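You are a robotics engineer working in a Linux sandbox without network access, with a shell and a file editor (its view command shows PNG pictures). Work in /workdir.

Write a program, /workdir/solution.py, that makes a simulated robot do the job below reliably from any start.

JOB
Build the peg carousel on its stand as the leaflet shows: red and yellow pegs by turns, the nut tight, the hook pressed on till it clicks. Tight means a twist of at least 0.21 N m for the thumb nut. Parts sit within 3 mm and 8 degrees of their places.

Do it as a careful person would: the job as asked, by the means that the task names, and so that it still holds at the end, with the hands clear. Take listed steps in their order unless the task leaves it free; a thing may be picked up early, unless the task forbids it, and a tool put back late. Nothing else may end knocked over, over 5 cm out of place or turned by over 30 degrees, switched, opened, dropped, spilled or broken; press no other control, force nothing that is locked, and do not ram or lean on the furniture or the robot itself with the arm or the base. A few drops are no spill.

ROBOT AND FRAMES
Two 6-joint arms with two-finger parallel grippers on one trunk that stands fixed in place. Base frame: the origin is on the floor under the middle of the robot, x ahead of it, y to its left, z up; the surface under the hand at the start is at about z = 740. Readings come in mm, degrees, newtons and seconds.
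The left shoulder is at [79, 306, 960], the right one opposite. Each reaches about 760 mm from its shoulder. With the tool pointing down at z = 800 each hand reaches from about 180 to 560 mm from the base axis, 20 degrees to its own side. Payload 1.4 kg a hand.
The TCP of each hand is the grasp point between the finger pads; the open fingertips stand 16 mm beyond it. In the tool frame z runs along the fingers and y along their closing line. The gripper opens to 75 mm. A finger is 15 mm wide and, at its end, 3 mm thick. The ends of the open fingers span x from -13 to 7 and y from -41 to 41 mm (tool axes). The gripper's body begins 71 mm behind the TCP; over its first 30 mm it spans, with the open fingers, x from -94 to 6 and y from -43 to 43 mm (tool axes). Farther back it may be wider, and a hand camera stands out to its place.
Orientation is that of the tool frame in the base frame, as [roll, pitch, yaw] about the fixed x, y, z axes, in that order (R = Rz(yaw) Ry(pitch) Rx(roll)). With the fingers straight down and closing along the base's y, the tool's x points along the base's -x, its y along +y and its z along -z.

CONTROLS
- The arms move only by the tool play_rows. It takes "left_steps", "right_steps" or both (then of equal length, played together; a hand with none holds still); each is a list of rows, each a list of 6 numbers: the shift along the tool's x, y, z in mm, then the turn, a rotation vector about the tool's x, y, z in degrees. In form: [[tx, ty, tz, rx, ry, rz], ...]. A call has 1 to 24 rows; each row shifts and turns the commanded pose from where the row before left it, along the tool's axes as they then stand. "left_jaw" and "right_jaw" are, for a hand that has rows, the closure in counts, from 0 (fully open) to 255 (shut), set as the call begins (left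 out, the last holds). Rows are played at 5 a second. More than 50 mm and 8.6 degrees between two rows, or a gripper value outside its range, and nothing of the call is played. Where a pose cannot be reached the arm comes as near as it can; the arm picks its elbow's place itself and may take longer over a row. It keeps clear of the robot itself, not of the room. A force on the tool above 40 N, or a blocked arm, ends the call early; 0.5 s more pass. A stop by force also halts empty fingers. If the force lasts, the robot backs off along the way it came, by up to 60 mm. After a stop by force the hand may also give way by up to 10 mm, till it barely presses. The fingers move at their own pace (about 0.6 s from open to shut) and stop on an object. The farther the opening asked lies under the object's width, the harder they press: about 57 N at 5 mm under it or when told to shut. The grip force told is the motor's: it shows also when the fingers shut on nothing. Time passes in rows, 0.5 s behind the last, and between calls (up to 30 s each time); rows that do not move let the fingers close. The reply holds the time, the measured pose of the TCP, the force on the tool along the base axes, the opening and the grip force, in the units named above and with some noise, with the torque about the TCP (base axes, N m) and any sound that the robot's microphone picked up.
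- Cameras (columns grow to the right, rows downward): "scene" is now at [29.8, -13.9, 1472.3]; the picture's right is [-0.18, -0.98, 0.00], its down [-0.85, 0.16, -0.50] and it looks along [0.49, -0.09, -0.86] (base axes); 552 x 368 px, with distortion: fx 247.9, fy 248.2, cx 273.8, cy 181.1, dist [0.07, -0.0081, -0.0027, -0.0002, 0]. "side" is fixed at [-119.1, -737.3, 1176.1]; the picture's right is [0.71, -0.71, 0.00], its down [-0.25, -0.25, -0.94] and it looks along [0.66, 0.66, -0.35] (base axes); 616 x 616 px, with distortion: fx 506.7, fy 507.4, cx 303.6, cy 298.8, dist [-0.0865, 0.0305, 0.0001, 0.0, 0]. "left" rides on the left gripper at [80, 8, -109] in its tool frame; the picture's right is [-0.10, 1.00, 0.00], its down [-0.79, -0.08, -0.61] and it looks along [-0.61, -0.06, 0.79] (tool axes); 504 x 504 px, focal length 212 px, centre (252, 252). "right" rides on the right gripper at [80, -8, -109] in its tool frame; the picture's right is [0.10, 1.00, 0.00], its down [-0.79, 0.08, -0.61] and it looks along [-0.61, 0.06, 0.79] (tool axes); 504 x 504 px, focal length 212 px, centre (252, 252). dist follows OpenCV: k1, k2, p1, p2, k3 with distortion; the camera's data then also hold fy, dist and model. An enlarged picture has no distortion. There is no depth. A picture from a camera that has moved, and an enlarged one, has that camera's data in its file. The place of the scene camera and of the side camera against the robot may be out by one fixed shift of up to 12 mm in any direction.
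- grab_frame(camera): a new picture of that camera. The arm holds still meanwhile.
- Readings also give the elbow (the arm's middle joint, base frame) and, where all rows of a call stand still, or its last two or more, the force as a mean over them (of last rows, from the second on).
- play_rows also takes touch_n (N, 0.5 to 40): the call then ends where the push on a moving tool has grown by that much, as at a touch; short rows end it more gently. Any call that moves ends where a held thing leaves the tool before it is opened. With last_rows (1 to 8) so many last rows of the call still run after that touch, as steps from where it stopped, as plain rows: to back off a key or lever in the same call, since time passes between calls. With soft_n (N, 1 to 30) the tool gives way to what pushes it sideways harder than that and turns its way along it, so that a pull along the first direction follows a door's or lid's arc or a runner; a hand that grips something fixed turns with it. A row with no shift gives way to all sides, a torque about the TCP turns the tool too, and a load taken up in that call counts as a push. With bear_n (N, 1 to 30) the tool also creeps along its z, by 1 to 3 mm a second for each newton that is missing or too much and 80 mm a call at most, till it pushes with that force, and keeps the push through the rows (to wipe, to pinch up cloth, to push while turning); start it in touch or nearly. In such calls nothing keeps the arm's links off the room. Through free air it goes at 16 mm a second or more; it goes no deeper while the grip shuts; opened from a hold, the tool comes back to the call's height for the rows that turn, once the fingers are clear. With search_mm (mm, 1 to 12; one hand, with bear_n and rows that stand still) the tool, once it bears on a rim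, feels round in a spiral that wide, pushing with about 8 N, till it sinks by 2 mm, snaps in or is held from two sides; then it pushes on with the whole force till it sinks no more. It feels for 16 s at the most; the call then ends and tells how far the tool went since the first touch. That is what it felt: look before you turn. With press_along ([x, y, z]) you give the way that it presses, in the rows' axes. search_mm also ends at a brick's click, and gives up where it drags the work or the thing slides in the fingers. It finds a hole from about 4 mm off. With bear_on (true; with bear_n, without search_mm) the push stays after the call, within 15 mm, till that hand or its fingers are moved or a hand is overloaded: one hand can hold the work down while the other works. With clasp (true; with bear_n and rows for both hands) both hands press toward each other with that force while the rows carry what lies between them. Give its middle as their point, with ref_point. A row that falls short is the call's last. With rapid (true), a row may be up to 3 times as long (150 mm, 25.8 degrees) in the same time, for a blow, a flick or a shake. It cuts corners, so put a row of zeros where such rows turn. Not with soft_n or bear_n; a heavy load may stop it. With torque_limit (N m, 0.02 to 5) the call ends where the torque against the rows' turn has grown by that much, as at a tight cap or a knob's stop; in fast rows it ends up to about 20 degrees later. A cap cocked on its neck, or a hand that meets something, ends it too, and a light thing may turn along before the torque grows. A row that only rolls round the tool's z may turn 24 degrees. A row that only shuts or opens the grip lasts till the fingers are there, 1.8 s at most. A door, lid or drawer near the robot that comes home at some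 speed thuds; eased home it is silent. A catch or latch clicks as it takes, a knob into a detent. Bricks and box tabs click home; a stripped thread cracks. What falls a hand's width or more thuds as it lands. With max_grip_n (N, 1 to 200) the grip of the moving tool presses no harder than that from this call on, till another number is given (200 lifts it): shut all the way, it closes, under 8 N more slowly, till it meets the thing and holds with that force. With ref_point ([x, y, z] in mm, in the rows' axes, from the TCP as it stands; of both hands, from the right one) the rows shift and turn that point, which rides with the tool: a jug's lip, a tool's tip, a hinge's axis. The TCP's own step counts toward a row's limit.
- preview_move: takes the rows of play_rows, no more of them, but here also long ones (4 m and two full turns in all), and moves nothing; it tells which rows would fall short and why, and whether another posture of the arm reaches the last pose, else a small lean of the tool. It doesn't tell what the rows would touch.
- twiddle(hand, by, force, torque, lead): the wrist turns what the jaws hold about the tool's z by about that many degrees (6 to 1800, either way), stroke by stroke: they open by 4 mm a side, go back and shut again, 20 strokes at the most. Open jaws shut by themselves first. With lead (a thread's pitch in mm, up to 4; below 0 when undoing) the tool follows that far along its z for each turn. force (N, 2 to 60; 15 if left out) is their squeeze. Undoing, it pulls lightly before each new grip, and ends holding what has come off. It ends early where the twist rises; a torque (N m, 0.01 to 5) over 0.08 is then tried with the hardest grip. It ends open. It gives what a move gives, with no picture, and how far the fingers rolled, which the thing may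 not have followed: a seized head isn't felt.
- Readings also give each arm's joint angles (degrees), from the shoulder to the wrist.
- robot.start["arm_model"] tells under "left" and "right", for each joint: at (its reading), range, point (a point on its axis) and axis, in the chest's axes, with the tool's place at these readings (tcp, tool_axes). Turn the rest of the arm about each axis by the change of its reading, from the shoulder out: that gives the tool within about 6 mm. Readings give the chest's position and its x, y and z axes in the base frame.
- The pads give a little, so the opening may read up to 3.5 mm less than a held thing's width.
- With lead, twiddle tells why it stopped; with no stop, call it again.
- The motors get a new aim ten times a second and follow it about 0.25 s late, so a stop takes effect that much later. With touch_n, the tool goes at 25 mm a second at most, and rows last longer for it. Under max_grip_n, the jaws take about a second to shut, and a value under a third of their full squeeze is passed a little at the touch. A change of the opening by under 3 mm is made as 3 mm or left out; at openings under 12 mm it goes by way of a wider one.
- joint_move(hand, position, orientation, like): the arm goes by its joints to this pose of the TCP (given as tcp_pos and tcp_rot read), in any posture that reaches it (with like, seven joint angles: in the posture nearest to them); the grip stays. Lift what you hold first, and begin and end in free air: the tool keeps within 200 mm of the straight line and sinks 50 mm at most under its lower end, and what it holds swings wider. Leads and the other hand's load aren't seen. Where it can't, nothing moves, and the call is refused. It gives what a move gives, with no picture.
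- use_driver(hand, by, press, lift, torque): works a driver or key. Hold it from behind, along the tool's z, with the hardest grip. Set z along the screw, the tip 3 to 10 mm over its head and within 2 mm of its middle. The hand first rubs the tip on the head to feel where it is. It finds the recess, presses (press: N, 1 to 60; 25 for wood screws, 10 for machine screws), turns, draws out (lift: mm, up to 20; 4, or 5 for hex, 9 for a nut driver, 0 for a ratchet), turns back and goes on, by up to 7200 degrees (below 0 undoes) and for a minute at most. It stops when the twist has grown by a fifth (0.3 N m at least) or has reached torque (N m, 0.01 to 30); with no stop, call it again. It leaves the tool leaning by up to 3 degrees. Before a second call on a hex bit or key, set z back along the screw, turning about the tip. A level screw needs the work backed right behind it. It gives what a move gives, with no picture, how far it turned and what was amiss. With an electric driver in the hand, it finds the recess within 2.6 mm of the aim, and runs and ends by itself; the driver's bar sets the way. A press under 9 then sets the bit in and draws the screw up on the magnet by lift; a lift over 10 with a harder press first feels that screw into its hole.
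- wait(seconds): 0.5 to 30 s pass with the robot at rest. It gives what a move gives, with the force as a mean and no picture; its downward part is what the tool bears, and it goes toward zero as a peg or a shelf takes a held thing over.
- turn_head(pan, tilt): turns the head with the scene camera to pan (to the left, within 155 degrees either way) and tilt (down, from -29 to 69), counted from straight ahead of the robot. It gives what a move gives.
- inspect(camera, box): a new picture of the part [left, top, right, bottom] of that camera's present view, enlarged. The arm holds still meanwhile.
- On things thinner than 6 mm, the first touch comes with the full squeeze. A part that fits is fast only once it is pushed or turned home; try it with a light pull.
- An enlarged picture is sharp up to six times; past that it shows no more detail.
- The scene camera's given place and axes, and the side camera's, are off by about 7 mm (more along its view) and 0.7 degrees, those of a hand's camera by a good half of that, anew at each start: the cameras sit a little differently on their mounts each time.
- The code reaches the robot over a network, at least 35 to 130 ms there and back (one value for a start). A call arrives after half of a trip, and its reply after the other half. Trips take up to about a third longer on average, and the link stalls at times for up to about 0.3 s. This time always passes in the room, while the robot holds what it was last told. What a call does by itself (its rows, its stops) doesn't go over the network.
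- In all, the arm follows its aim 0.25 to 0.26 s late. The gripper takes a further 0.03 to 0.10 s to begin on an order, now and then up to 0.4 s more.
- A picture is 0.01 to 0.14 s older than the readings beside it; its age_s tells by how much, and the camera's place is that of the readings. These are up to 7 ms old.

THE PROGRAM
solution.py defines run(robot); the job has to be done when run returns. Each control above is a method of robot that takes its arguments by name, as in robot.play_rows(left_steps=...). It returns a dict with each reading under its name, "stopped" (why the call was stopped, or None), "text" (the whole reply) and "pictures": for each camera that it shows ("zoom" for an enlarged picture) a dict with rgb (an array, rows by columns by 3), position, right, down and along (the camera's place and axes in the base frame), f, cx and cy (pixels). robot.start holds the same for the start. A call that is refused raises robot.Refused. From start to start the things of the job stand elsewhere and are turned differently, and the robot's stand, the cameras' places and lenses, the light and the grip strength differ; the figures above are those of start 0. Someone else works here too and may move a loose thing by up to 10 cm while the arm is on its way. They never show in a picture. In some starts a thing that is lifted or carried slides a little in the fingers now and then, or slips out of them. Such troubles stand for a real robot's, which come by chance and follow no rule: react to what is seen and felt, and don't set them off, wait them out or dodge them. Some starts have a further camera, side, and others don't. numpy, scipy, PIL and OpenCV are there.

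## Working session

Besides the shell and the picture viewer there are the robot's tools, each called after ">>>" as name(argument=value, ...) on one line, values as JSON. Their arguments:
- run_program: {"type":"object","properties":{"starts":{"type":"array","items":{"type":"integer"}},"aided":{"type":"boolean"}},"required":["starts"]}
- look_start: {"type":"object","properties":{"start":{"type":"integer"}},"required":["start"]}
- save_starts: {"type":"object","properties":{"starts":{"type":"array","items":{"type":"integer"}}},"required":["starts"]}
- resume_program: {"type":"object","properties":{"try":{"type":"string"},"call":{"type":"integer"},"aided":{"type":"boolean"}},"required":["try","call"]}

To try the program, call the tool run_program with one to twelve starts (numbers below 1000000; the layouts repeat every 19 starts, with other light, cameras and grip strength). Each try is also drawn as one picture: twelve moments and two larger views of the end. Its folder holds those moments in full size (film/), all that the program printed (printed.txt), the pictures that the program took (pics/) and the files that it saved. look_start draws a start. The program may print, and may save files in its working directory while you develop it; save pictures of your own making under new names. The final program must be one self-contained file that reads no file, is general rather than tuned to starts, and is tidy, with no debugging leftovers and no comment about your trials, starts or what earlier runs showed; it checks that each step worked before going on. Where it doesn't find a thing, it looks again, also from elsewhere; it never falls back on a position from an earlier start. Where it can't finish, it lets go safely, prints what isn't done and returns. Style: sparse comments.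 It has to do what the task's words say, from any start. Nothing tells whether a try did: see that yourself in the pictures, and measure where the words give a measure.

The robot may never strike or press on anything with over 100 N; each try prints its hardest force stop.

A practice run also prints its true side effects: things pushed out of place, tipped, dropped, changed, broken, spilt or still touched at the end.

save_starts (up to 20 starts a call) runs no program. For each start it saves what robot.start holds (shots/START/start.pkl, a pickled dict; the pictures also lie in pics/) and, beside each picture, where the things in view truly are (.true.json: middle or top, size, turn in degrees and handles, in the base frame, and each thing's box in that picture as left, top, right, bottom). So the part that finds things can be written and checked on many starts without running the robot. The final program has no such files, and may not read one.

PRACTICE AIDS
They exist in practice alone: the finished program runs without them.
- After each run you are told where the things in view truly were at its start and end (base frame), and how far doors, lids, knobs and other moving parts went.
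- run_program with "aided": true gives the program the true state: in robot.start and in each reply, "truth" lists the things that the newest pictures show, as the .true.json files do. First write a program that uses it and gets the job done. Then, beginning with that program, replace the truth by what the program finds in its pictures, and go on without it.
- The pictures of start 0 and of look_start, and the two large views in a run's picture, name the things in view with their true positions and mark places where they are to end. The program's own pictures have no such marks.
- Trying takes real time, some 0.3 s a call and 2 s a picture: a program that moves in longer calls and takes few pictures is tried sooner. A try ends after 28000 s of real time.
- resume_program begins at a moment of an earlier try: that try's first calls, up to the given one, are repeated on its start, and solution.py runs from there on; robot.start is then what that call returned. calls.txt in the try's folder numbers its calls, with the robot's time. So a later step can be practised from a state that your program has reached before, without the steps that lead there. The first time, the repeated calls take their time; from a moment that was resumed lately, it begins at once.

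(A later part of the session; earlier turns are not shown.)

```bash
cd /workdir && cat src/e_arm.py; cat dev/xp.py; cat dev/lib.py; cat dev/p4.py
```

```text
# ---------------------------------------------------------------- one arm: calibration and motion

DEAD_BAND = np.array([0.38, 0.85, 0.5, 0.45, 0.46, 0.42])
BACKLASH = np.array([0.16, 0.03, 0.03, 0.02, 0.04, 0.02])
STIFFNESS = np.array([1.4, 1.4, 1.4, 0.175, 0.175, 0.175])  # N m to a degree
AIM_SPARE = np.array([1.0, 1.0, 4.0, 0.6, 0.6, 0.6])
LEAST_STEP = np.array([0.02, 0.04, 0.04, 0.05, 0.05, 0.1])
LOCAL_ERROR = np.array([1.0, 1.0, 1.0, 0.3, 0.3, 0.3])


class Calibration:
    """A Kalman filter on the joints' zeros, a shift of the base and an error that is local to a posture."""

    def __init__(self, hand):
        self.hand, self.last = hand, None
        self.x = np.zeros(15)
        self.P = np.diag(np.r_[1.0, 1.2, 1.2, 2.2, 2.0, 2.2, 12, 12, 9, LOCAL_ERROR] ** 2)
        # The readings are best in the middle of the work space, so the shift goes with the zeros.
        middle = np.array([0, 25, 85, 65, 0, 0.0])
        link = np.eye(15)
        link[6:9, :6] = -self.jacobian(middle, np.eye(4))[:3, :6]
        self.P = link @ self.P @ link.T

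    def tool(self, q, kit, x=None):
        x = self.x if x is None else x
        T = fk(self.hand, q + x[:6])
        T = pose(from_vec(x[9:])[:3, :3] @ T[..., :3, :3], T[..., :3, 3] + x[6:9] + x[9:12])
        return inv(kit) @ T

    def joints(self, T, kit):
        T, x = kit @ T, self.x
        return ik(self.hand, pose(from_vec(x[9:])[:3, :3].T @ T[..., :3, :3], T[..., :3, 3] - x[6:9] - x[9:12]), x[:6])

    def jacobian(self, q, kit):
        T = self.tool(q, kit)
        return np.array([offset_from(self.tool(q, kit, self.x + d), T, np.zeros(3)) for d in np.eye(15) * 0.01]).T * 100

    def expect(self, q, kit, drift=0.2):
        """The covariance of the tool's pose at a posture."""
        if self.last is not None:
            keep = np.r_[np.ones(9), np.full(6, np.exp(-np.abs(q - self.last) @ [8, 8, 6, 4, 3, 2] / 250))]
            self.x = self.x * keep
            self.P = self.P * np.outer(keep, keep) + np.diag((1 - keep ** 2) * np.r_[np.zeros(9), LOCAL_ERROR ** 2])
        self.P = self.P + np.diag(np.r_[np.zeros(9), drift * LOCAL_ERROR] ** 2)
        self.last = q
        J = self.jacobian(q, kit)
        return J @ self.P @ J.T

    def learn(self, q, kit, T, info):
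        """Take in a tool pose that was fitted with the expected covariance as its prior."""
        J = self.jacobian(q, kit)
        S = J @ self.P @ J.T
        gain = self.P @ J.T @ np.linalg.inv(S)
        for _ in range(2):
            self.x = self.x + gain @ offset_from(T, self.tool(q, kit), np.zeros(3))
        self.P = self.P - gain @ (S - np.linalg.inv(info)) @ gain.T


class Arm:
    """Poses are true ones in the kit frame; q and aim are as the robot reads and commands them."""

    def __init__(self, rig, hand):
        self.rig, self.hand, self.cal, self.q = rig, hand, Calibration(hand), np.zeros(6)
        self.read(rig.reply)
        self.aim = read_pose(rig.reply, hand)
        picture = rig.reply['pictures'][hand]
        self.mount = inv(self.aim) @ camera_pose(picture)
        self.lens = picture['f'], np.array([picture['cx'], picture['cy']]), len(picture['rgb'])
        self.lag = np.array([-DEAD_BAND, DEAD_BAND])
        self.held, self.grip, self.grade, self.gains = None, None, None, np.ones(3)

    def read(self, reply):
        motors = ik(self.hand, read_pose(reply, self.hand))[0]
        self.q = np.clip(self.q, motors - BACKLASH, motors + BACKLASH)
        self.moment = np.array(reply[self.hand + '_moment'])
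        self.width, self.squeeze = reply[self.hand + '_width'], reply[self.hand + '_gripper_force']
        self.force = np.array(reply[self.hand + '_contact_force'])

    def tool(self, q=None):
        return self.cal.tool(self.q if q is None else q, self.rig.kit)

    def joints(self, T):
        return self.cal.joints(T, self.rig.kit)

    def load(self):
        """The pose of the held part."""
        return self.tool() @ inv(self.grip)

    def play(self, aims, **options):
        """Play joint aims as rows. Only a touch that was asked for may end them early."""
        rows = []
        for T in fk(self.hand, np.clip(aims, LOW - AIM_SPARE, HIGH + AIM_SPARE)):
            v = to_vec(inv(self.aim) @ T)
            count = int(max(np.linalg.norm(v[:3]) / 48, np.linalg.norm(v[3:]) / 8.3)) + 1
            for X in blend(self.aim, T, np.arange(1, count + 1) / count):
                v = to_vec(inv(self.aim) @ X)
                rows.append([round(float(a), 1) for a in v[:3]] + [round(float(a), 2) for a in v[3:]])
                self.aim = self.aim @ from_vec(rows[-1])
        for first in range(0, len(rows), 24):
            reply = self.rig.call('play_rows', **{self.hand + '_steps': rows[first:first + 24]}, **options)
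            if reply['stopped'] or 'out of reach' in reply['text']:
                self.relax()
                if 'touch_n' in options:
                    return
                raise Trouble(f"the {self.hand} hand stopped short: {reply['stopped'] or 'out of reach'}")

    def relax(self):
        """Command the arm to where it is, so that its aim is known again."""
        self.aim = fk(self.hand, np.clip(self.q, LOW, HIGH))
        note('relax', self.hand)  #DBG
        with contextlib.suppress(self.rig.robot.Refused):
            self.rig.call('joint_move', hand=self.hand, position=self.aim[:3, 3].tolist(), like=joints_told(self.hand, self.q),
                          orientation=Rotation.from_matrix(self.aim[:3, :3]).as_euler('xyz', degrees=True).tolist())

    def rates(self, q, point):
        """How a point of the tool shifts and turns for a degree of each joint."""
        return np.array([offset_from(self.tool(q + d), self.tool(q), point) for d in np.eye(6) * 0.01]).T * 100

    def lead(self, q, point, force):
        """How far the joints' aims must lead for a point of the tool to bear down with a force."""
        return -force * np.degrees(self.rates(q, point)[2]) / 1000 / STIFFNESS

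    def follow(self, path, trust=1.0, free=True, **options):
        """Go along joint positions, with each joint's aim ahead by its friction."""
        start, ahead = self.q, ik(self.hand, self.aim)[0] - self.q
        at, aims = start.copy(), []
        way = np.zeros(6)
        moving = np.abs(np.array(path) - start).max(0) > LEAST_STEP
        for q in path:
            step = moving & (np.abs(q - at) > LEAST_STEP)
            way, at = np.where(step, np.sign(q - at), way), np.where(step, q, at)
            lag = np.where(way > 0, self.lag[1], self.lag[0])
            taut = ahead / lag > 0.6
            aims.append(np.where(way == 0, start + 0.6 * ahead,
                                 q + np.where(taut & (np.abs(q - start) < 0.5), ahead, trust * lag)))
        self.play(aims, **options)
        seen = ik(self.hand, self.aim)[0] - self.q
        if free and (np.abs(seen) > DEAD_BAND + 2.5).any():
            self.relax()
        elif free:
            for side, sign in enumerate((-1, 1)):
                moved = (way == sign) & ((self.q - start) * sign > 0.15)
                new = sign * np.clip(sign * seen, 0.4 * DEAD_BAND, 1.6 * DEAD_BAND)
                self.lag[side] += np.where(moved, 0.3 * (new - self.lag[side]), 0)

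    def line(self, T, step=6.0, **options):
        """Go straight to a pose."""
        now = self.tool()
        far, turn = gap(now, T)
        count = int(max(far / step, turn / step * 2)) + 1
        self.follow(self.joints(blend(now, T, np.arange(1, count + 1) / count))[0], **options)

    def settle(self, T, point=(0, 0, 0), near=(0.5, 0.5, 0.7), lean=0.8, tries=10):
        """Bring a point of the tool to where it is at pose T. Returns the error left, in tolerances."""
        scale = np.r_[near, lean, lean, lean]
        for n in range(tries + 1):
            error = offset_from(T, self.tool(), point) / scale
            if np.abs(error).max() < 1 or n == tries:
                return np.abs(error).max()
            J = self.rates(self.q, point) / scale[:, None]
            turn = np.linalg.solve(J.T @ J + np.eye(6) * 0.5, J.T @ error)
            self.follow([self.q + turn * min(1, 3 / np.abs(turn).max())], trust=0.8)

    def jaw(self, opening, force=200):
        """Set the fingers. The aim goes slack first, so that friction keeps the arm where it is."""
        counts = int(np.clip(round(255 * (1 - opening / 75)), 0, 255))
        self.play([self.q + self.lag.mean(0)], max_grip_n=force, **{self.hand + '_jaw': counts})
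        for _ in range(3):
            if abs(self.width - opening) > 3 and self.squeeze < min(0.5 * force, 4):
                self.rig.call('wait', seconds=0.5)


class Rig:
    """The robot, with its latest readings."""

    def __init__(self, robot):
        self.robot, self.reply, self.kit, self.clicks = robot, robot.start, np.eye(4), 0
        self.arms = {hand: Arm(self, hand) for hand in HANDS}

    def call(self, name, **arguments):
        self.reply = getattr(self.robot, name)(**arguments)
        self.clicks += any(line.startswith('heard') and ('snap' in line or 'click' in line)
                           for line in self.reply['text'].splitlines())
        if 'left_tcp_pos' in self.reply:
            for arm in self.arms.values():
                arm.read(self.reply)
        return self.reply

    def picture(self, camera, box=None):
        if box is None:
            return self.call('grab_frame', camera=camera)['pictures'][camera]
        return self.call('inspect', camera=camera, box=[int(v) for v in box])['pictures']['zoom']


import pickle, traceback
np.set_printoptions(precision=2, suppress=True, linewidth=200)
_T0, LIMIT = time.time(), 9999
_LOG = {'f': None, 'n': 0, 'rig': None}


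def note(*a, view=None, bodies=(), views=()):
    if _LOG['f'] is None:
        _LOG['f'] = open('out.txt', 'w')
    tag = ''
    for view in [view] * (view is not None) + list(views):
        _LOG['n'] += 1
        tag += ' [v%03d]' % _LOG['n']
        im = np.clip(view.rgb, 0, 255).astype(np.uint8)[..., ::-1].copy()
        names = {id(s): k for k, s in dict(SHAPES, STAND=STAND, HUB=HUB, PALM=PALM, F1=FINGERS[1], F0=FINGERS[-1], CAMERA=CAMERA).items()}
        pickle.dump(dict(jpg=cv2.imencode('.jpg', im, [1, 96])[1], f=view.f, c=view.c, T=view.T, gains=view.gains,
                         blind=[(names[id(s)], T) for s, T in view.blind], others=[(names[id(s)], T) for s, T in view.others],
                         world=[(names[id(s)], T) for s, T in _LOG['w'].world.bodies()] if _LOG['w'].world else [], bodies=[(names[id(s)], T) for s, T in bodies]),
                    open('v%03d.pkl' % _LOG['n'], 'wb'))
    rig = _LOG['rig']
    print('%d %.0fs' % (rig.count, getattr(rig, 'last', {}).get('time_s', 0)) if rig else '', *a, tag, file=_LOG['f'], flush=True)


_call = Rig.call


def _counted(self, name, **k):
    _LOG['rig'] = self
    self.count = getattr(self, 'count', 0) + 1
    t0 = time.time()
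    r = _call(self, name, **k)
    if 'c' not in _LOG:
        _LOG['c'] = open('calls.pkl', 'wb')
    pickle.dump(dict(n=self.count, name=name, k=k, t0=t0, t1=time.time(), aim={h: a.aim for h, a in self.arms.items()},
                     r={a: b for a, b in r.items() if a != 'pictures'}), _LOG['c'])
    _LOG['c'].flush()
    if 'left_tcp_pos' in r:
        self.last = r
    odd = [l for l in r.get('text', '').split('\n') if any(x in l.lower() for x in ('sound', 'click', 'thud', 'short', 'crack', 'hear'))]
    if r.get('stopped') or odd:
        note('!!', name, r.get('stopped'), odd)
    return r


Rig.call = _counted


def save_state(w):
    st = dict(kit=w.rig.kit, frame=w.frame, scene=(w.scene.T, w.scene.gains), hub=w.world.hub, clutter=[s.points for s in w.world.clutter[:-1]],
              parts=[dict((k, v) for k, v in p.__dict__.items() if k != 'shape') for p in w.world.parts], count=w.rig.count, failed=w.planner.failed,
              reply={k: v for k, v in w.rig.last.items() if k != 'pictures'},
              extra={k: v for k, v in w.__dict__.items() if isinstance(v, (int, float, bool, str, set))},
              arms={h: dict(cal=a.cal.__dict__, held=w.world.parts.index(a.held) if a.held else None,
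                            rest={k: v for k, v in a.__dict__.items() if k not in ('cal', 'held', 'rig')}) for h, a in w.arms.items()})
    pickle.dump(st, open('state%04d.pkl' % w.rig.count, 'wb'))
    note('STATE', w.rig.count, 'real %.0f' % (time.time() - _T0))
    if time.time() - _T0 > LIMIT:
        raise TimeoutError


def load_state(cls, robot, st):
    class Fake:
        start = dict(st['reply'], pictures={h: dict(right=EX, down=EY, along=EZ, position=ORIGIN, f=1, cx=1, cy=1, rgb=np.zeros((2, 2, 3))) for h in HANDS + ('scene',)})
    w = cls(Fake)
    w.rig.robot, w.rig.kit, w.frame, w.rig.count, w.rig.last = robot, st['kit'], st['frame'], st['count'], st['reply']
    w.__dict__.update(st['extra'])
    w.scene = type('S', (), dict(T=st['scene'][0], gains=st['scene'][1]))
    w.world = World(st['kit'], [Solid(p, PLAIN) for p in st['clutter']])
    w.world.hub = st['hub']
    w.planner = Planner(w.arms, w.world)
    w.planner.failed = st['failed']
    _LOG['w'] = w
    for d in st['parts']:
        p = Part(d['kind'], STILL)
        p.__dict__.update(d)
        w.world.parts.append(p)
    for h, d in st['arms'].items():
        a = w.arms[h]
        a.__dict__.update(d['rest'])
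        a.cal.__dict__.update(d['cal'])
        a.held = None if d['held'] is None else w.world.parts[d['held']]
    _LOG['rig'] = w.rig
    return w
import glob,pickle,sys,json,os
for _f in sorted(glob.glob('/workdir/src/[a-y]_*.py')): exec(compile(open(_f).read(),_f,'exec'))
sys.path.insert(0,'/workdir/dev')
from mont import mont
np.set_printoptions(precision=2,suppress=True,linewidth=170)
I4=np.eye(4)
def draw(v,items,up=1,col=(255,0,255),others=()):
    im=cv2.resize(v.rgb[...,::-1].copy(),None,fx=up,fy=up,interpolation=cv2.INTER_CUBIC)
    for sh,T in items:
        k,_=visible_edges(v,sh,T,list(others)+[b for b in getattr(v,'world',()) if not (b[0] is sh and np.abs(b[1]-T).max()<12)],900)
        for p in v.pixel(apply(T,sh.P[k])): cv2.circle(im,tuple(np.int32(np.round(((p+.5)*up-.5)*16))),10,col,-1,cv2.LINE_AA,4)
    return im
def pics(run):
    L=pickle.load(open(f'/workdir/runs/{run}/log.pkl','rb'));out=[];last=L[0][2]
    for n,(name,k,r) in enumerate(L):
        if 'left_tcp_pos' in r: last=r
        if name in('inspect','grab_frame'): out.append((n,name,k['camera'],list(r['pictures'].values())[0],last))
    return out,L[0][2]
def load(s):
    o=pickle.load(open(sorted(glob.glob(f'/workdir/runs/01[12]_start{s}/out.pkl'))[-1],'rb'));K=find_kit(o['all'],749)
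    m=mosaic(o['all'],[t for b,t in o['tiles']]);v=View(m,inv(K)@camera_pose(m));g=white_balance(v)
    H,sup,c=fit_camera(v,[(STAND,I4),(HUB,I4)],[],inv(v.T)[:3,3],[(v.T,spread(8,1))],[10,6,3,2,2])
    return o,K,v,sup
HUBS={0:(560,-100),1:(510,-100),8:(510,-100),2:(560,0),9:(560,0),12:(560,0),16:(560,0),3:(510,0),4:(510,50),6:(510,50),7:(510,50),11:(510,50),5:(460,200),10:(510,-50),18:(510,-50),13:(510,100),14:(560,-50),15:(510,150),17:(410,250)}
NAMES={'carousel arm':'arm','hub cover':'cover','red hanging peg':'red','yellow hanging peg':'yellow','thumb nut':'nut','swivel hook':'hook'}
def survey(s):
    o,K,v,sup=load(s);sol,cov=find_clutter(v)
    ign=cov|~area_mask(v,WORK_X,WORK_Y,(TABLE_Z,40))
    known=[(STAND,I4),(HUB,I4)];parts=[]
    for kind in ('cover','hook','red','yellow','nut','arm'):
        f=find_parts(v,kind,COUNTS[kind],known,ign);parts+=f;known+=[p.body for p in f]
    return o,K,v,sol,parts
def nominal_mount(hand):
    s = 1 if hand == 'left' else -1
    along = unit([-80, -8 * s, 103.6]);right = unit(np.cross(EZ, along)) * -1
    return pose(np.c_[right, np.cross(along, right), along], [80, 8 * s, -109])
def note(*a,**k): pass
SH=dict(SHAPES,STAND=STAND,HUB=HUB,PALM=PALM,F1=FINGERS[1],F0=FINGERS[-1],CAMERA=CAMERA)
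def rundir(s,n=None): return sorted(glob.glob(f'/workdir/runs/{"%03d"%n if n else "*"}_start{s}'))[-1]
def getview(d,n):
    o=pickle.load(open(f'{d}/v{n:03d}.pkl','rb'));rgb=cv2.imdecode(o['jpg'],1)[...,::-1].copy()
    v=View(dict(rgb=rgb,f=o['f'],cx=o['c'][0]+.5,cy=o['c'][1]+.5),o['T'],o['gains'],[(SH[k],T) for k,T in o['blind']],[(SH[k],T) for k,T in o.get('others',())]);v.world=[(SH[k],T) for k,T in o.get('world',())]
    return v,[(SH[k],T) for k,T in o['bodies']]
def calls(d):
    out=[]
    with open(d+'/calls.pkl','rb') as f:
        while True:
            try: out.append(pickle.load(f))
            except EOFError: return out
# offline: whole-job plans
exec(open('/workdir/dev/p1.py').read().split("if __name__")[0])
class Ar:
    def __init__(s,h): s.hand=h;s.held=None
class Sim(Builder):
    def __init__(s,n): s.world,s.planner=world(n);s.arms={h:Ar(h) for h in HANDS};s.log=[]
    def pick(s,part,leg):
        a=s.arms[leg.hand];G=GRASPS[part.kind];a.grip,a.width,a.grade=G.T[leg.g],G.width[leg.g]-1.5,G.grade[leg.g]
        s.log.append(f' |{part.kind[:3]}{leg.hand[0].upper()}{leg.cost:.1f}'+'?'*int(a.grade==ROUGH))
        if a.grade==ROUGH: a.grip,a.grade=squared(a.grip)[int(abs(a.grip[2,1])>.707)];a.width=11
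        a.held=part;part.T=None;part.moves+=1;return True
    def hand_over(s,a,leg):
        b=s.arms[OTHER[a.hand]];G=GRASPS[a.held.kind];g=leg.detail;b.grip,b.width,b.grade=G.T[g],G.width[g]-1.5,G.grade[g];b.held,a.held=a.held,None;s.log.append('P');return b
    def put_down(s,a,T): p=a.held;p.T=p.lay=T;a.held=None;s.log.append('S')
    def fit(s,a,place,seat,drop): p=a.held;p.T=p.lay=s.seat(place,seat);p.place=place;p.fast=p.kind=='hook';a.held=None;s.log.append('F%d'%(place[1]//30) if place else 'H');return True
    def tighten(s,p):
        p.fast=True
    def survey(s): pass
    def slide(s,p,h,T,d): p.T=p.lay=shifted(p.T,d);p.moves+=1;s.log.append(f' |DRAG{p.kind}')
if __name__=='__main__':
  for n in map(int,sys.argv[1:] or range(19)):
    s=Sim(n);t=time.time()
    try:
        for _ in range(34):
            if not s.step(): break
            s.advance(s.step())
    except Trouble as e: s.log.append(' TROUBLE %s'%e)
    print(n,'%.0fs'%(time.time()-t),''.join(s.log),flush=True)
```

```bash
cd /workdir && grep -v -E "^\S+ +(look|travel|mount)" runs/024_start6/out.txt | cut -c1-210 | head -90
```

```text
13 9s hub [ 0.32  0.02  0.    0.   -0.   -0.07] [  0.98   1.19 171.  ] 
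13 9s survey [('cover', [106.0, -232.0, 7.0], 0), ('hook', [8.0, -225.0, 8.0], 0), ('red', [-35.0, -106.0, 32.0], 2), ('red', [-55.0, -320.0, 37.0], 0), ('red', [-55.0, -270.0, 37.0], 0), ('yellow', [-100.0, -1
13 9s travel left 15 0.0 [34. 37. 75. 73. -0.  2.] 
15 26s mount left [-0.14 -1.79  4.11  0.15 -0.02 -0.09] 0.92  [v002]
15 26s travel left 15 -8.0 [-25.  17.  89.  69.   0.   2.] 
17 30s look left sup 0.86 0.86 n 604 tries 0 doubt 37 [ 4.28 -8.49  2.53 -0.68 -0.22  3.97]  [v003]
17 30s travel left 13 -80.0 [ -3.   2. 123.  31.   6.  77.] 
19 33s look left sup 0.82 0.82 n 492 tries 0 doubt 8 [ 3.3  -0.89 -0.87 -0.39  0.09 -0.12]  [v004]
19 33s travel left 25 -80.0 [-26.  14. 101.  55.  -2. -65.] 
22 40s look left sup 0.87 0.87 n 582 tries 0 doubt 5 [ 0.26  1.14  0.53  0.06 -0.01  0.2 ]  [v005]
22 40s travel left 24 0.0 [ 95. -10. 105.  80.   0.   0.] 
24 46s travel right 16 0.0 [-25.  26.  91.  68.   0.  -2.] 
26 50s mount right [ 0.33  3.02  7.49 -0.09 -0.   -0.1 ] 0.93  [v006]
26 50s travel right 15 -80.0 [33. 27. 76. 73. -0. -2.] 
28 54s look right sup 0.84 0.84 n 574 tries 13 doubt 38 [ 11.29 -13.31   0.6   -5.13  -0.39   0.91]  [v007]
28 54s travel right 16 -80.0 [ 38.   3. 124.  26.   1.  72.] 
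30 60s look right sup 0.84 0.84 n 439 tries 0 doubt 11 [-1.66 -1.68 -1.65 -1.04  0.08 -0.3 ]  [v008]
30 60s travel right 25 -80.0 [ 17.  24.  87.  57.  -6. -69.] 
33 67s look right sup 0.71 0.71 n 481 tries 0 doubt 7 [ 2.12  1.66  0.62  0.45 -0.2   0.2 ]  [v009]
33 67s travel right 36 0.0 [-95. -10. 105.  80.   0.   0.] 
35 76s STATE 35 real 117 
35 76s plan arm [ -6. 142.   7.]  left stop 3.1 cpu 1.8 
36 85s travel left 27 0.0 [-14.  44.  79.  44.  -4. -13.] 
39 92s look left sup 0.91 0.91 n 583 tries 0 doubt 6 [ 0.38 -0.34 -1.06 -0.09  0.04 -0.12]  [v010]
40 92s examine arm mean 0.98 sup 0.84 0 [ 0.01  0.14 -0.   -0.36 -0.02  0.09]  [v011]
43 97s at 0.6 [ 0.63  0.44 -0.17  0.13 -0.02  0.01] [-3.8  1.1  1.2] 
44 97s refit arm [  0.92   0.02 205.  ] [-0.4  -0.34  0.07  1.78  0.18  0.08]  [v012]
45 98s grip width 11.0 of 12.0 [ 0.99  1.23 -0.23 -1.65 -0.2  -0.08] 
47 100s held arm ['0.80'] [-0.36 -0.09  0.56 -0.29  0.39 -0.11] 0.80 1.0  [v013]
47 100s plan arm held  left stop 2.9 cpu 0.6 
47 100s travel left 25 -2.0 [-37.  32. 106.  38.  12.  71.] 
50 108s look left sup 0.87 0.87 n 417 tries 0 doubt 5 [ 0.04  1.65 -0.73  0.45  0.09 -0.03]  [v014]
50 108s held arm ['0.92'] [ 0.04 -0.21  0.   -0.22 -0.01  0.16] 0.92 1.0  [v015]
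53 113s STATE 53 real 182 
53 113s plan arm [-148.   42.    7.]  right fit 1.4 cpu 1.3 
53 113s travel left 40 0.0 [ 95. -10. 105.  80.   0.   0.] 
56 132s travel right 37 0.0 [ 46.  30. 108.  11. -19. -24.] 
59 141s look right sup 0.78 0.78 n 520 tries 0 doubt 6 [ 0.23 -0.79 -2.44 -0.04  0.39  0.08]  [v016]
60 141s examine arm mean 0.68 sup 0.80 0 [ 0.07  3.32  0.26 -1.48  0.07 -0.21]  [v017]
68 150s at 0.3 [ 0.02 -0.15  0.2  -0.05 -0.01  0.03] [ 3.4  4.4 -0.8] 
69 150s refit arm [  0.79   0.07 212.  ] [ 0.23 -0.01  1.02  0.4  -0.34  0.11]  [v018]
70 151s grip width 11.3 of 12.0 [-0.42 -0.29 -1.2  -0.53  0.41 -0.12] 
72 153s held arm ['0.79'] [-0.27 -0.18  0.6   0.17  0.14  0.11] 0.79 1.0  [v019]
72 153s plan arm held  right fit 1.3 cpu 0.0 
72 153s travel right 15 1.0 [37. 63. 44. 33.  0.  7.] 
74 158s look right sup 0.91 0.91 n 508 tries 0 doubt 6 [-3.31 -0.31 -1.81 -0.06  0.08  0.19]  [v020]
75 158s anchor 0.94 [ 0.    0.01 -0.   -0.    0.   -0.03] ('0.94 1.0', array([-0.  ,  0.02, -0.01])) 
75 158s held arm ['0.72'] [-0.17 -0.04  0.02 -0.01 -0.12  0.07] 0.72 0.8  [v021]
82 165s anchor 0.93 [ 0.03 -0.04 -0.02  0.    0.   -0.11] ('0.93 1.0', array([-0.53, -0.56, -2.32])) 
82 165s held arm ['0.56'] [-0.57  0.02 -0.25  0.08  0.94  0.09] 0.78 0.4  [v022]
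82 165s enter ('arm', 30) left 1.0 [ 0.06 -0.34 -0.4   0.29 -0.43  0.03] [ 5.87  4.28  7.17  1.01 -1.4   0.08] [ 5.72  4.39  8.21  0.54 -0.59  0.07] [-3.2 -2.1  3.3] 
84 166s anchor 0.93 [-0.15 -0.15  0.01  0.    0.   -0.  ] ('0.93 1.0', array([ 0.  , -0.1 ,  0.75])) 
84 166s held arm ['0.65'] [-0.32 -0.23 -0.12 -0.06  0.67 -0.1 ] 0.85 0.4  [v023]
97 177s anchor 0.91 [-0.15 -0.12  0.01 -0.   -0.    0.2 ] ('0.91 1.0', array([-0.  , -0.03,  1.01])) 
97 177s held arm ['0.72'] [ 0.48  0.02  0.23  0.06 -0.69  0.08] 0.86 0.4  [v024]
97 177s enter ('arm', 30) left 1.4 [-0.24  0.02 -1.39 -0.25  0.37  0.05] [-0.   -0.15  6.52 -0.18  0.16 -0.01] [ 0.18 -0.05  5.69  0.17 -0.43 -0.31] [4.8 3.3 0.9] 
98 179s down [ 0.43  0.36  0.22  0.1  -0.35 -0.05] [-8.8 -6.5 -0.2] 
101 182s anchor 0.81 [-0.02  0.17  0.01  0.    0.   -0.13] ('0.81 1.0', array([-0.07,  0.42,  1.22])) 
101 182s sits ('arm', 30) 0.75 [-0.12  0.24 -0.21 -0.1   0.46  0.43]  [v025]
101 182s STATE 101 real 311 
101 182s plan arm [-99. 247.  16.]  left fit 1.8 cpu 1.1 
101 182s travel right 39 0.0 [-95. -10. 105.  80.   0.   0.] 
104 198s travel left 21 0.0 [-17.  29. 108.  49. -37. -95.] 
106 203s look left sup 0.79 0.79 n 259 tries 0 doubt 5 [ 0.31 -0.16  0.09  0.01 -0.34  0.03]  [v026]
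107 203s examine arm mean 0.74 sup 0.84 0 [ 0.79 -0.76 -1.19 -0.76  0.76  0.01]  [v027]
113 210s at 0.7 [-0.69  0.5  -0.57 -0.03  0.05  0.05] [-1.7  0.4 -1.3] 
114 210s refit arm [  0.79   0.07 213.  ] [ 0.9   0.18 -0.84  0.18 -0.32 -0.06]  [v028]
115 212s grip width 11.3 of 12.0 [-1.66  0.37  0.38 -0.21  0.37  0.14] 
117 214s held arm ['0.84'] [-0.35 -0.05  0.55 -0.27 -0.28 -0.1 ] 0.84 1.0  [v029]
117 214s plan arm held  left fit 1.1 cpu 0.0 
117 214s travel left 26 1.0 [-29.  58.  54.  32.   1.   5.] 
120 221s look left sup 0.69 0.69 n 562 tries 1 doubt 5 [ 0.03  0.65 -3.22  0.69 -0.05 -0.1 ]  [v030]
121 221s anchor 0.84 [ 0.12 -0.12 -0.    0.   -0.01  0.1 ] ('0.84 1.0', array([ 0.15, -0.18, -0.16])) 
121 221s held arm ['0.74'] [ 0.11 -0.16 -0.13  0.12 -0.16  0.1 ] 0.74 1.0  [v031]
134 233s anchor 0.89 [ 0.06 -0.16  0.    0.   -0.    0.11] ('0.89 1.0', array([ 0.19, -0.44,  0.52])) 
134 233s held arm ['0.86'] [-0.19 -0.01 -0.18  0.11 -0.22  0.16] 0.86 0.7  [v032]
134 233s enter ('arm', 330) left 3.6 [-1.27  0.55 -1.97  0.04  0.07  0.09] [-0.41 -0.14  5.12 -0.02  0.08  0.04] [-0.3   0.05  5.17 -0.12 -0.1  -0.26] [ 5.3 -3.   2.9] 
136 234s anchor 0.89 [ 0.01 -0.14 -0.    0.   -0.    0.06] ('0.89 1.0', array([-0.18, -0.19, -0.23])) 
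136 234s held arm ['0.84'] [-0.22 -0.03  0.19  0.03  0.86  0.04] 0.84 0.7  [v033]
136 234s down [-0.75  0.32  5.17  0.33  0.74 -0.33] [-1.9  1.1  4.1] 
138 236s anchor 0.87 [-0.06 -0.01  0.    0.   -0.   -0.1 ] ('0.87 1.0', array([-0.11, -0.07,  0.02])) 
138 236s held arm ['0.84'] [ 0.12 -0.05  0.12 -0.17 -0.07  0.2 ] 0.84 1.0  [v034]
151 248s anchor 0.91 [ 0.12 -0.24 -0.    0.   -0.    0.07] ('0.91 1.0', array([-0.09, -0.29, -0.27])) 
151 248s held arm ['0.74'] [-0.03 -0.04  0.04 -0.01  0.06 -0.01] 0.74 0.8  [v035]
151 248s enter ('arm', 330) left 5.1 [ 1.79 -0.76  1.41 -0.09 -0.2  -0.06] [ 0.21  0.11  5.18  0.04  0.03 -0.06] [ 0.06  0.27  5.23  0.07  0.09 -0.12] [0.6 0.6 2.4] 
153 249s anchor 0.91 [ 0.12 -0.16 -0.01  0.   -0.    0.03] ('0.91 1.0', array([-0.13, -0.04, -0.53])) 
153 249s held arm ['0.78'] [-0.35 -0.17 -0.16 -0.03 -0.03 -0.03] 0.78 0.7  [v036]
153 249s down [-0.02  0.14  5.25  0.04  0.07  0.12] [-4.5  4.1  3.9] 
155 251s anchor 0.87 [-0.22  0.14  0.01  0.   -0.   -0.15] ('0.87 1.0', array([-0.17,  0.03,  0.37])) 
155 251s held arm ['0.80'] [ 0.4  -0.08  0.26 -0.16 -0.17  0.31] 0.80 1.0  [v037]
```

```bash
cd /workdir && for s in 0 1 6; do echo == $s; grep -E " (enter|down|watch|sits|TROUBLE|poor|replan)" runs/024_start$s/out.txt | cut -c1-200; done
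```

```text
== 0
55 100s enter None left 0.7 [ 0.52  0.3  -0.63 -0.1  -0.08 -0.18] [-0.75  0.64 42.49  0.12  0.25  0.03] [-0.59  0.55 42.31  0.14  0.01 -0.23] [1.1 0.1 0.7] 
56 104s down [-0.32  0.23 -0.11  0.19  0.18  0.26] [-0.1 -1.2  1.6] 
59 107s sits None 0.94 [-1.2   0.51  0.54 -0.57 -0.05  0.68]  [v017]
80 132s enter None left 0.5 [-0.36  0.33  0.27 -0.03  0.09 -0.16] [-1.32  0.06 42.22  0.01  0.34 -0.01] [-1.49  0.04 42.26  0.04  0.47  0.05] [0.4 0.5 1.2] 
81 135s down [ 0.   -0.1   0.32  0.02  0.17  0.06] [-0.6 -0.6  5.8] 
84 138s sits None 0.96 [-0.38 -0.14  0.52 -0.12  0.17 -0.28]  [v025]
156 255s enter ('arm', 30) left 1.4 [-0.25 -0.18 -1.38 -0.11  0.16  0.1 ] [-0.38  0.09  1.15 -0.01  0.27 -0.07] [-0.15 -0.29  1.01 -0.11  0.45 -0.09] [ 1.7  0.6 -0.5] 
157 256s down [ 0.75  0.32  0.09  0.09 -0.05 -0.07] [0.7 0.2 0.1] 
160 259s sits ('arm', 30) 0.81 [ 0.06 -0.09 -0.25 -0.15  0.4   0.19]  [v045]
215 358s enter ('arm', 330) left 0.5 [ 0.17  0.01  0.01 -0.09  0.33 -0.08] [ 4.46  1.62  9.99  0.39 -0.92 -0.19] [ 4.64  1.79 10.    0.39 -0.92  0.  ] [7.2 3.7 0.3] 
225 367s enter ('arm', 330) left 0.6 [-0.02 -0.04 -0.6   0.11 -0.18  0.04] [-0.82 -0.78  3.26 -0.01 -0.14 -0.09] [-0.64 -0.39  3.26 -0.03 -0.2  -0.32] [-9.  -2.1  0.3] 
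226 368s down [ 0.9   0.67 -0.11  0.06 -0.05  0.18] [6.8 4.1 1.9] 
229 372s sits ('arm', 330) 0.80 [ 0.23  0.37 -0.09  0.28  0.34  0.4 ]  [v061]
283 461s enter ('arm', 270) left 1.6 [-0.41 -0.18 -1.64 -0.08  0.15  0.17] [-0.4  -0.15  3.11 -0.05  0.14 -0.11] [ 0.04 -0.55  3.89  0.3  -0.05  0.08] [0.8 0.1 1.9] 
284 462s down [-0.21 -0.68  0.28  0.18 -0.04 -0.01] [-0.5 -1.1  3.3] 
287 465s sits ('arm', 270) 0.81 [-0.1  -0.7  -0.3  -0.07 -0.41 -0.31]  [v075]
== 1
95 165s enter ('arm', 30) left 1.4 [ 0.14  0.47  1.37  0.09 -0.19  0.07] [ 2.47  1.34 10.38  0.33 -0.81 -0.01] [ 2.38  0.81 10.73  0.2  -0.34  0.16] [-1.5 -0.4  2.8] 
105 173s enter ('arm', 30) left 0.3 [-0.03 -0.09 -0.21 -0.1   0.02  0.11] [ 2.75  1.17 10.56  0.25 -0.73  0.09] [ 2.66  1.33 10.37  0.25 -0.92  0.05] [1.2 0.  2.9] 
115 181s enter ('arm', 30) left 0.5 [ 0.19 -0.18  0.29 -0.01 -0.02 -0.09] [ 3.29  0.99  9.96  0.33 -0.89 -0.14] [ 3.26  0.84 10.17  0.43 -0.89 -0.33] [0.1 0.  3.8] 
123 188s enter ('arm', 30) left 0.8 [-0.28  0.13 -0.06 -0.03  0.02  0.09] [-0.91 -1.23  4.69 -0.03  0.03 -0.02] [-0.75 -1.03  5.22 -0.18  0.42  0.08] [-0.2  0.6  0.4] 
124 189s down [ 0.01 -0.59  0.18 -0.07  0.03  0.01] [3.6 1.  0.5] 
127 193s sits ('arm', 30) 0.80 [ 0.16 -0.24 -0.11  0.04  0.56 -0.19]  [v029]
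178 291s enter ('arm', 330) left 0.3 [ 0.11  0.09  0.25  0.01 -0.15  0.04] [-1.39 -0.43 -0.01 -0.23  0.54  0.01] [-0.81  0.02  0.35 -0.14  0.78  0.06] [0.3 0.5 3.1] 
179 292s down [-0.6   0.19  0.32 -0.02  0.45  0.07] [ 1.6 -0.3  0.8] 
182 296s sits ('arm', 330) 0.86 [-0.07  0.01 -0.44  0.47  0.13  0.17]  [v043]
227 376s enter ('arm', 270) left 0.9 [ 0.05  0.1  -0.92 -0.11  0.12  0.14] [-0.08 -0.35  2.05  0.   -0.15 -0.1 ] [ 0.2  -1.3   1.69  0.13 -0.36 -0.13] [3.3 0.4 1.2] 
228 378s down [-0.95 -1.24 -0.3   0.14  0.03 -0.19] [-6.1 -1.4  0.7] 
231 381s sits ('arm', 270) 0.80 [-0.01 -0.49 -0.11 -0.18  0.32  0.16]  [v057]
256 425s enter ('arm', 90) left 0.5 [ 0.16 -0.11 -0.54  0.25 -0.07  0.07] [ 1.28 -2.14  8.81 -0.51 -0.27 -0.08] [ 0.99 -2.15 10.3  -0.85 -0.3   0.09] [-2.9  2.   3. ] 
261 430s enter ('arm', 90) left 0.8 [ 0.07  0.3  -0.1   0.05  0.07  0.1 ] [ 0.16  0.4   3.18  0.04 -0.1  -0.01] [ 0.13  0.95  2.55 -0.07 -0.29  0.05] [0.7 0.7 1.5] 
262 431s down [ 0.66  0.25 -0.8  -0.09 -0.15 -0.04] [-10.    6.1   0.6] 
265 434s sits ('arm', 90) 0.75 [ 0.22  0.52 -0.35 -0.03 -0.55  0.01]  [v067]
== 6
82 165s enter ('arm', 30) left 1.0 [ 0.06 -0.34 -0.4   0.29 -0.43  0.03] [ 5.87  4.28  7.17  1.01 -1.4   0.08] [ 5.72  4.39  8.21  0.54 -0.59  0.07] [-3.2 -2.1  3.3] 
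97 177s enter ('arm', 30) left 1.4 [-0.24  0.02 -1.39 -0.25  0.37  0.05] [-0.   -0.15  6.52 -0.18  0.16 -0.01] [ 0.18 -0.05  5.69  0.17 -0.43 -0.31] [4.8 3.3 0.9] 
98 179s down [ 0.43  0.36  0.22  0.1  -0.35 -0.05] [-8.8 -6.5 -0.2] 
101 182s sits ('arm', 30) 0.75 [-0.12  0.24 -0.21 -0.1   0.46  0.43]  [v025]
134 233s enter ('arm', 330) left 3.6 [-1.27  0.55 -1.97  0.04  0.07  0.09] [-0.41 -0.14  5.12 -0.02  0.08  0.04] [-0.3   0.05  5.17 -0.12 -0.1  -0.26] [ 5.3 -3.   2.9] 
136 234s down [-0.75  0.32  5.17  0.33  0.74 -0.33] [-1.9  1.1  4.1] 
151 248s enter ('arm', 330) left 5.1 [ 1.79 -0.76  1.41 -0.09 -0.2  -0.06] [ 0.21  0.11  5.18  0.04  0.03 -0.06] [ 0.06  0.27  5.23  0.07  0.09 -0.12] [0.6 0.6 2.4] 
153 249s down [-0.02  0.14  5.25  0.04  0.07  0.12] [-4.5  4.1  3.9] 
161 256s enter ('arm', 330) left 0.4 [-0.03  0.14  0.36  0.05  0.08  0.05] [ 3.13 -1.59  8.92 -0.42 -0.76  0.04] [ 3.62 -1.9  10.49  0.33 -0.55 -0.02] [ 1.9 -1.1  3.2] 
176 269s enter ('arm', 330) left 1.4 [-0.48  0.16  0.02 -0.02  0.08 -0.02] [ 0.27 -0.28  5.32 -0.19 -0.21 -0.01] [ 0.34 -0.03  4.83 -0.67 -0.96  0.07] [ 5.7 -3.3  1.4] 
178 270s down [ 0.    0.14  5.11 -0.06  0.03  0.21] [-5.2  3.4  1.5] 
193 283s enter ('arm', 330) left 1.9 [-0.67  0.25 -1.12  0.1   0.24  0.06] [ 1.74 -1.01  9.11 -0.31 -0.52  0.06] [ 0.68 -1.35  9.25 -0.28 -0.47  0.12] [ 2.1 -1.9  2.3] 
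203 291s enter ('arm', 330) left 0.8 [-0.06  0.21 -0.8   0.01  0.04  0.12] [-0.03  0.19  6.28 -0.05 -0.07  0.12] [ 0.33  0.36  6.3   0.16  0.37 -0.17] [-1.3  0.6  1.6] 
205 293s down [ 0.83 -0.    5.08  0.24  0.34 -0.06] [-0.5  0.8  7.2] 
216 302s enter ('arm', 330) left 0.8 [-0.11  0.28  0.07  0.11  0.18 -0.06] [ 0.6  -0.13  8.08 -0.07 -0.21 -0.05] [ 0.15  0.41  8.49  0.16  0.2  -0.07] [ 1.1 -1.   0.7] 
217 304s TROUBLE a arm does not go in 
263 374s enter ('arm', 330) left 0.9 [ 0.32  0.06 -0.15  0.03 -0.11  0.09] [ 1.89 -1.53  9.84 -0.38 -0.49 -0.01] [ 2.57 -1.45  9.4  -0.48 -1.77 -0.11] [0.3 0.3 2.4] 
271 381s enter ('arm', 330) left 0.7 [ 0.04  0.26  0.3  -0.    0.05  0.12] [-1.36  0.75  3.63  0.1   0.2   0.07] [-1.28  0.84  4.02  0.23  0.42  0.06] [ 2.7 -0.8  0.9] 
272 382s down [-0.76  0.55  0.05  0.13  0.24  0.06] [1.  0.8 2.5] 
275 386s sits ('arm', 330) 0.83 [ 0.03 -0.16 -0.39 -0.19  0.44  0.03]  [v061]
```

```bash
cd /workdir && cat dev/c.py; export OMP_NUM_THREADS=1; python dev/c.py 6:24 74 98 | cut -c1-230; sed -n 1,200p src/a_math.py | grep -n -A28 "^def fk"
```

```text
# c.py START[:RUN] first last : joint aims and readings per call
exec(open('/workdir/dev/lib.py').read().replace("'/workdir/src/[a-y]_*.py'","'/workdir/src/[a-b]_*.py'").replace("SH=dict","#"))
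a=sys.argv[1].split(':');C=calls(rundir(a[0],int(a[1]) if len(a)>1 else None));prev=None
for c in C:
    if 'left_tcp_pos' not in c['r']: continue
    for h in HANDS:
        if h+'_steps' in c['k'] and int(sys.argv[2])<=c['n']<=int(sys.argv[3]):
            q=ik(h,read_pose(c['r'],h))[0];aim=ik(h,c['aim'][h])[0];p=prev or c
            print(c['n'],h[0],len(c['k'][h+'_steps']),'daim',aim-ik(h,p['aim'][h])[0],'dq',q-ik(h,read_pose(p['r'],h))[0],'lag',aim-q,'F',c['r'][h+'_contact_force'],c['r'][h+'_width'],q.round() if c['n']==int(sys.argv[2]) else '')
    prev=c
76 r 3 daim [-0.41  1.61 -1.23 -0.2  -1.01 -0.77] dq [-0.39  0.98 -1.15 -0.43 -0.08 -0.13] lag [-0.4   1.21 -0.29 -0.23 -0.72 -0.52] F [0.8, 1.2, 0.7] 11.3 
77 r 1 daim [ 0.23  0.47  0.89  0.8  -0.26 -0.17] dq [ 0.1   0.34  1.28 -0.2  -0.26 -0.31] lag [-0.27  1.34 -0.69  0.77 -0.71 -0.38] F [-5.7, -3.7, 1.6] 11.3 
78 r 1 daim [-0.02 -2.26 -0.28 -1.19 -0.06  0.16] dq [-0.2  -0.54  1.52 -1.72 -0.44 -0.23] lag [-0.09 -0.37 -2.49  1.3  -0.34 -0.  ] F [-5.1, -2.7, -1.7] 11.3 
79 r 1 daim [ 0.65 -0.53 -0.4   0.43  0.95  0.52] dq [ 0.34 -0.27 -0.85  0.73  0.43  0.29] lag [ 0.22 -0.63 -2.05  1.    0.18  0.23] F [2.4, 1.5, -1.1] 11.3 
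80 r 1 daim [ 0.05  1.69 -0.2   0.19 -0.09 -0.1 ] dq [ 0.03 -0.06  0.5  -0.34 -0.06 -0.04] lag [ 0.24  1.12 -2.75  1.53  0.15  0.17] F [7.1, 5.5, 0.4] 11.3 
81 r 6 daim [ 0.02  1.3   1.5  -2.02 -0.05 -0.06] dq [ 0.01  1.38 -1.02 -1.57  0.02 -0.04] lag [ 0.25  1.04 -0.23  1.09  0.08  0.15] F [-3.2, -2.1, 3.3] 11.3 
83 r 4 daim [-0.17 -2.09 -1.38  0.86 -0.03 -0.05] dq [ 0.02 -0.36 -0.19  0.67  0.1   0.03] lag [ 0.06 -0.68 -1.41  1.29 -0.05  0.07] F [0.6, 0.4, -2.3] 11.3 
85 r 2 daim [ 0.27 -2.61  6.62 -3.89  0.57  0.36] dq [ 0.09 -2.55  5.12 -2.88  0.26  0.33] lag [ 0.25 -0.74  0.09  0.27  0.25  0.1 ] F [9.6, 6.4, -0.3] 11.3 
86 r 1 daim [-0.16 -0.17  0.18  0.58 -0.11 -0.55] dq [-0.08 -0.16  0.51  0.07  0.03 -0.09] lag [ 0.17 -0.75 -0.25  0.79  0.11 -0.36] F [4.2, 2.7, -1.1] 11.3 
87 r 1 daim [-0.1  -0.12 -0.48  0.11 -0.58 -0.11] dq [ 0.07 -0.09  0.23 -0.13 -0.15 -0.17] lag [-0.   -0.78 -0.95  1.04 -0.32 -0.29] F [-6.5, -3.9, -2.2] 11.3 
88 r 1 daim [-0.06 -0.12 -0.22  0.06  0.14  0.12] dq [-0.05 -0.07 -0.48  0.76  0.11  0.06] lag [-0.01 -0.83 -0.68  0.33 -0.28 -0.23] F [-4.2, -3.2, -2.5] 11.3 
89 r 1 daim [-0.04  1.85 -0.27 -0.83  0.1   0.08] dq [-0.    0.18  0.01 -0.79 -0.09 -0.14] lag [-0.05  0.84 -0.97  0.29 -0.09 -0.01] F [-9.0, -6.7, -0.6] 11.3 
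90 r 1 daim [-0.02 -1.55  0.41  0.41  0.05  0.01] dq [-0.23 -0.14  0.19  0.25 -0.06  0.01] lag [ 0.16 -0.58 -0.75  0.45  0.01 -0.01] F [10.1, 7.3, -0.8] 11.3 
91 r 1 daim [-0.02  0.27 -0.19 -0.16  0.01  0.01] dq [ 0.16 -0.02  0.25 -0.12  0.06 -0.02] lag [-0.02 -0.29 -1.18  0.41 -0.04  0.01] F [-2.7, -1.1, -1.7] 11.3 
92 r 1 daim [-0.   -0.3  -0.3  -0.13  0.01  0.32] dq [-0.03 -0.2  -0.98  0.37  0.01  0.04] lag [ 0.01 -0.39 -0.5  -0.08 -0.04  0.29] F [3.8, 1.9, -0.6] 11.3 
93 r 1 daim [-0.01  1.61  0.93  0.57  0.    0.11] dq [-0.08  0.66 -0.39  0.83 -0.03  0.13] lag [ 0.09  0.55  0.83 -0.34 -0.01  0.27] F [2.0, 2.1, 0.2] 11.3 
94 r 1 daim [ 0.    0.03 -0.31 -0.24  0.01 -0.11] dq [-0.06  0.45 -0.25 -0.1  -0.05 -0.03] lag [ 0.14  0.14  0.77 -0.48  0.04  0.18] F [-5.0, -4.7, 0.3] 11.3 
95 r 1 daim [-0.   -1.02  0.09  0.19 -0.01 -0.07] dq [-0.03  0.04 -0.4   0.36 -0.02 -0.03] lag [ 0.18 -0.92  1.25 -0.64  0.06  0.14] F [8.3, 7.0, 0.3] 11.3 
96 r 5 daim [-0.01 -0.1   1.34 -2.27  0.37 -0.04] dq [ 0.18 -0.01  1.27 -1.45  0.18  0.04] lag [-0.01 -1.01  1.32 -1.47  0.25  0.06] F [4.8, 3.3, 0.9] 11.3 
98 r 3 daim [-0.52  2.77 -2.4  -0.19 -1.09 -0.62] dq [-0.14  0.63  0.01 -0.54 -0.24 -0.25] lag [-0.39  1.12 -1.08 -1.12 -0.6  -0.31] F [-8.8, -6.5, -0.2] 11.3 
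132:def fk(hand, q):
133-    return arm_chain(hand, q)[0]
134-
135-
136-def ik(hand, T, zero=0.0):
137-    """Joint readings (elbow up) and the margin in degrees to the nearest limit; below 0 is out of reach."""
138-    R = T[..., :3, :3]
139-    w = T[..., :3, 3] - R @ TOOL_OFFSET - ARM_BASE[hand]
140-    q0 = np.degrees(np.arctan2(w[..., 1], w[..., 0]))
141-    M = rot(EZ, -q0) @ R
142-    q4 = np.degrees(np.arcsin(np.clip(-M[..., 1, 2], -1, 1)))
143-    q5 = np.degrees(np.arctan2(M[..., 1, 0], M[..., 1, 1]))
144-    total = np.arctan2(M[..., 0, 2], M[..., 2, 2])
145-    r = np.hypot(w[..., 0], w[..., 1]) - SHOULDER_OUT - WRIST * np.sin(total)
146-    z = w[..., 2] - WRIST * np.cos(total)
147-    d = np.hypot(r, z)
148-    bend = np.arccos(np.clip((d * d - UPPER_ARM ** 2 - FOREARM ** 2) / (2 * UPPER_ARM * FOREARM), -1, 1))
149-    q1 = np.degrees(np.arctan2(r, z) - np.arctan2(FOREARM * np.sin(bend), UPPER_ARM + FOREARM * np.cos(bend)))
150-    q2 = np.degrees(bend) + FOREARM_BEND
151-    q = np.stack([q0, q1, q2, wrap(np.degrees(total) - q1 - q2), q4, q5], -1) - zero
152-    margin = np.minimum(q - LOW, HIGH - q).min(-1)
153-    return q, np.where(d > UPPER_ARM + FOREARM, margin + UPPER_ARM + FOREARM - d, margin)
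154-
155-
156-def read_pose(reply, hand):
157-    return pose(Rotation.from_euler('xyz', reply[hand + '_tcp_rot'], degrees=True).as_matrix(),
158-                reply[hand + '_tcp_pos'])
159-
160-
```

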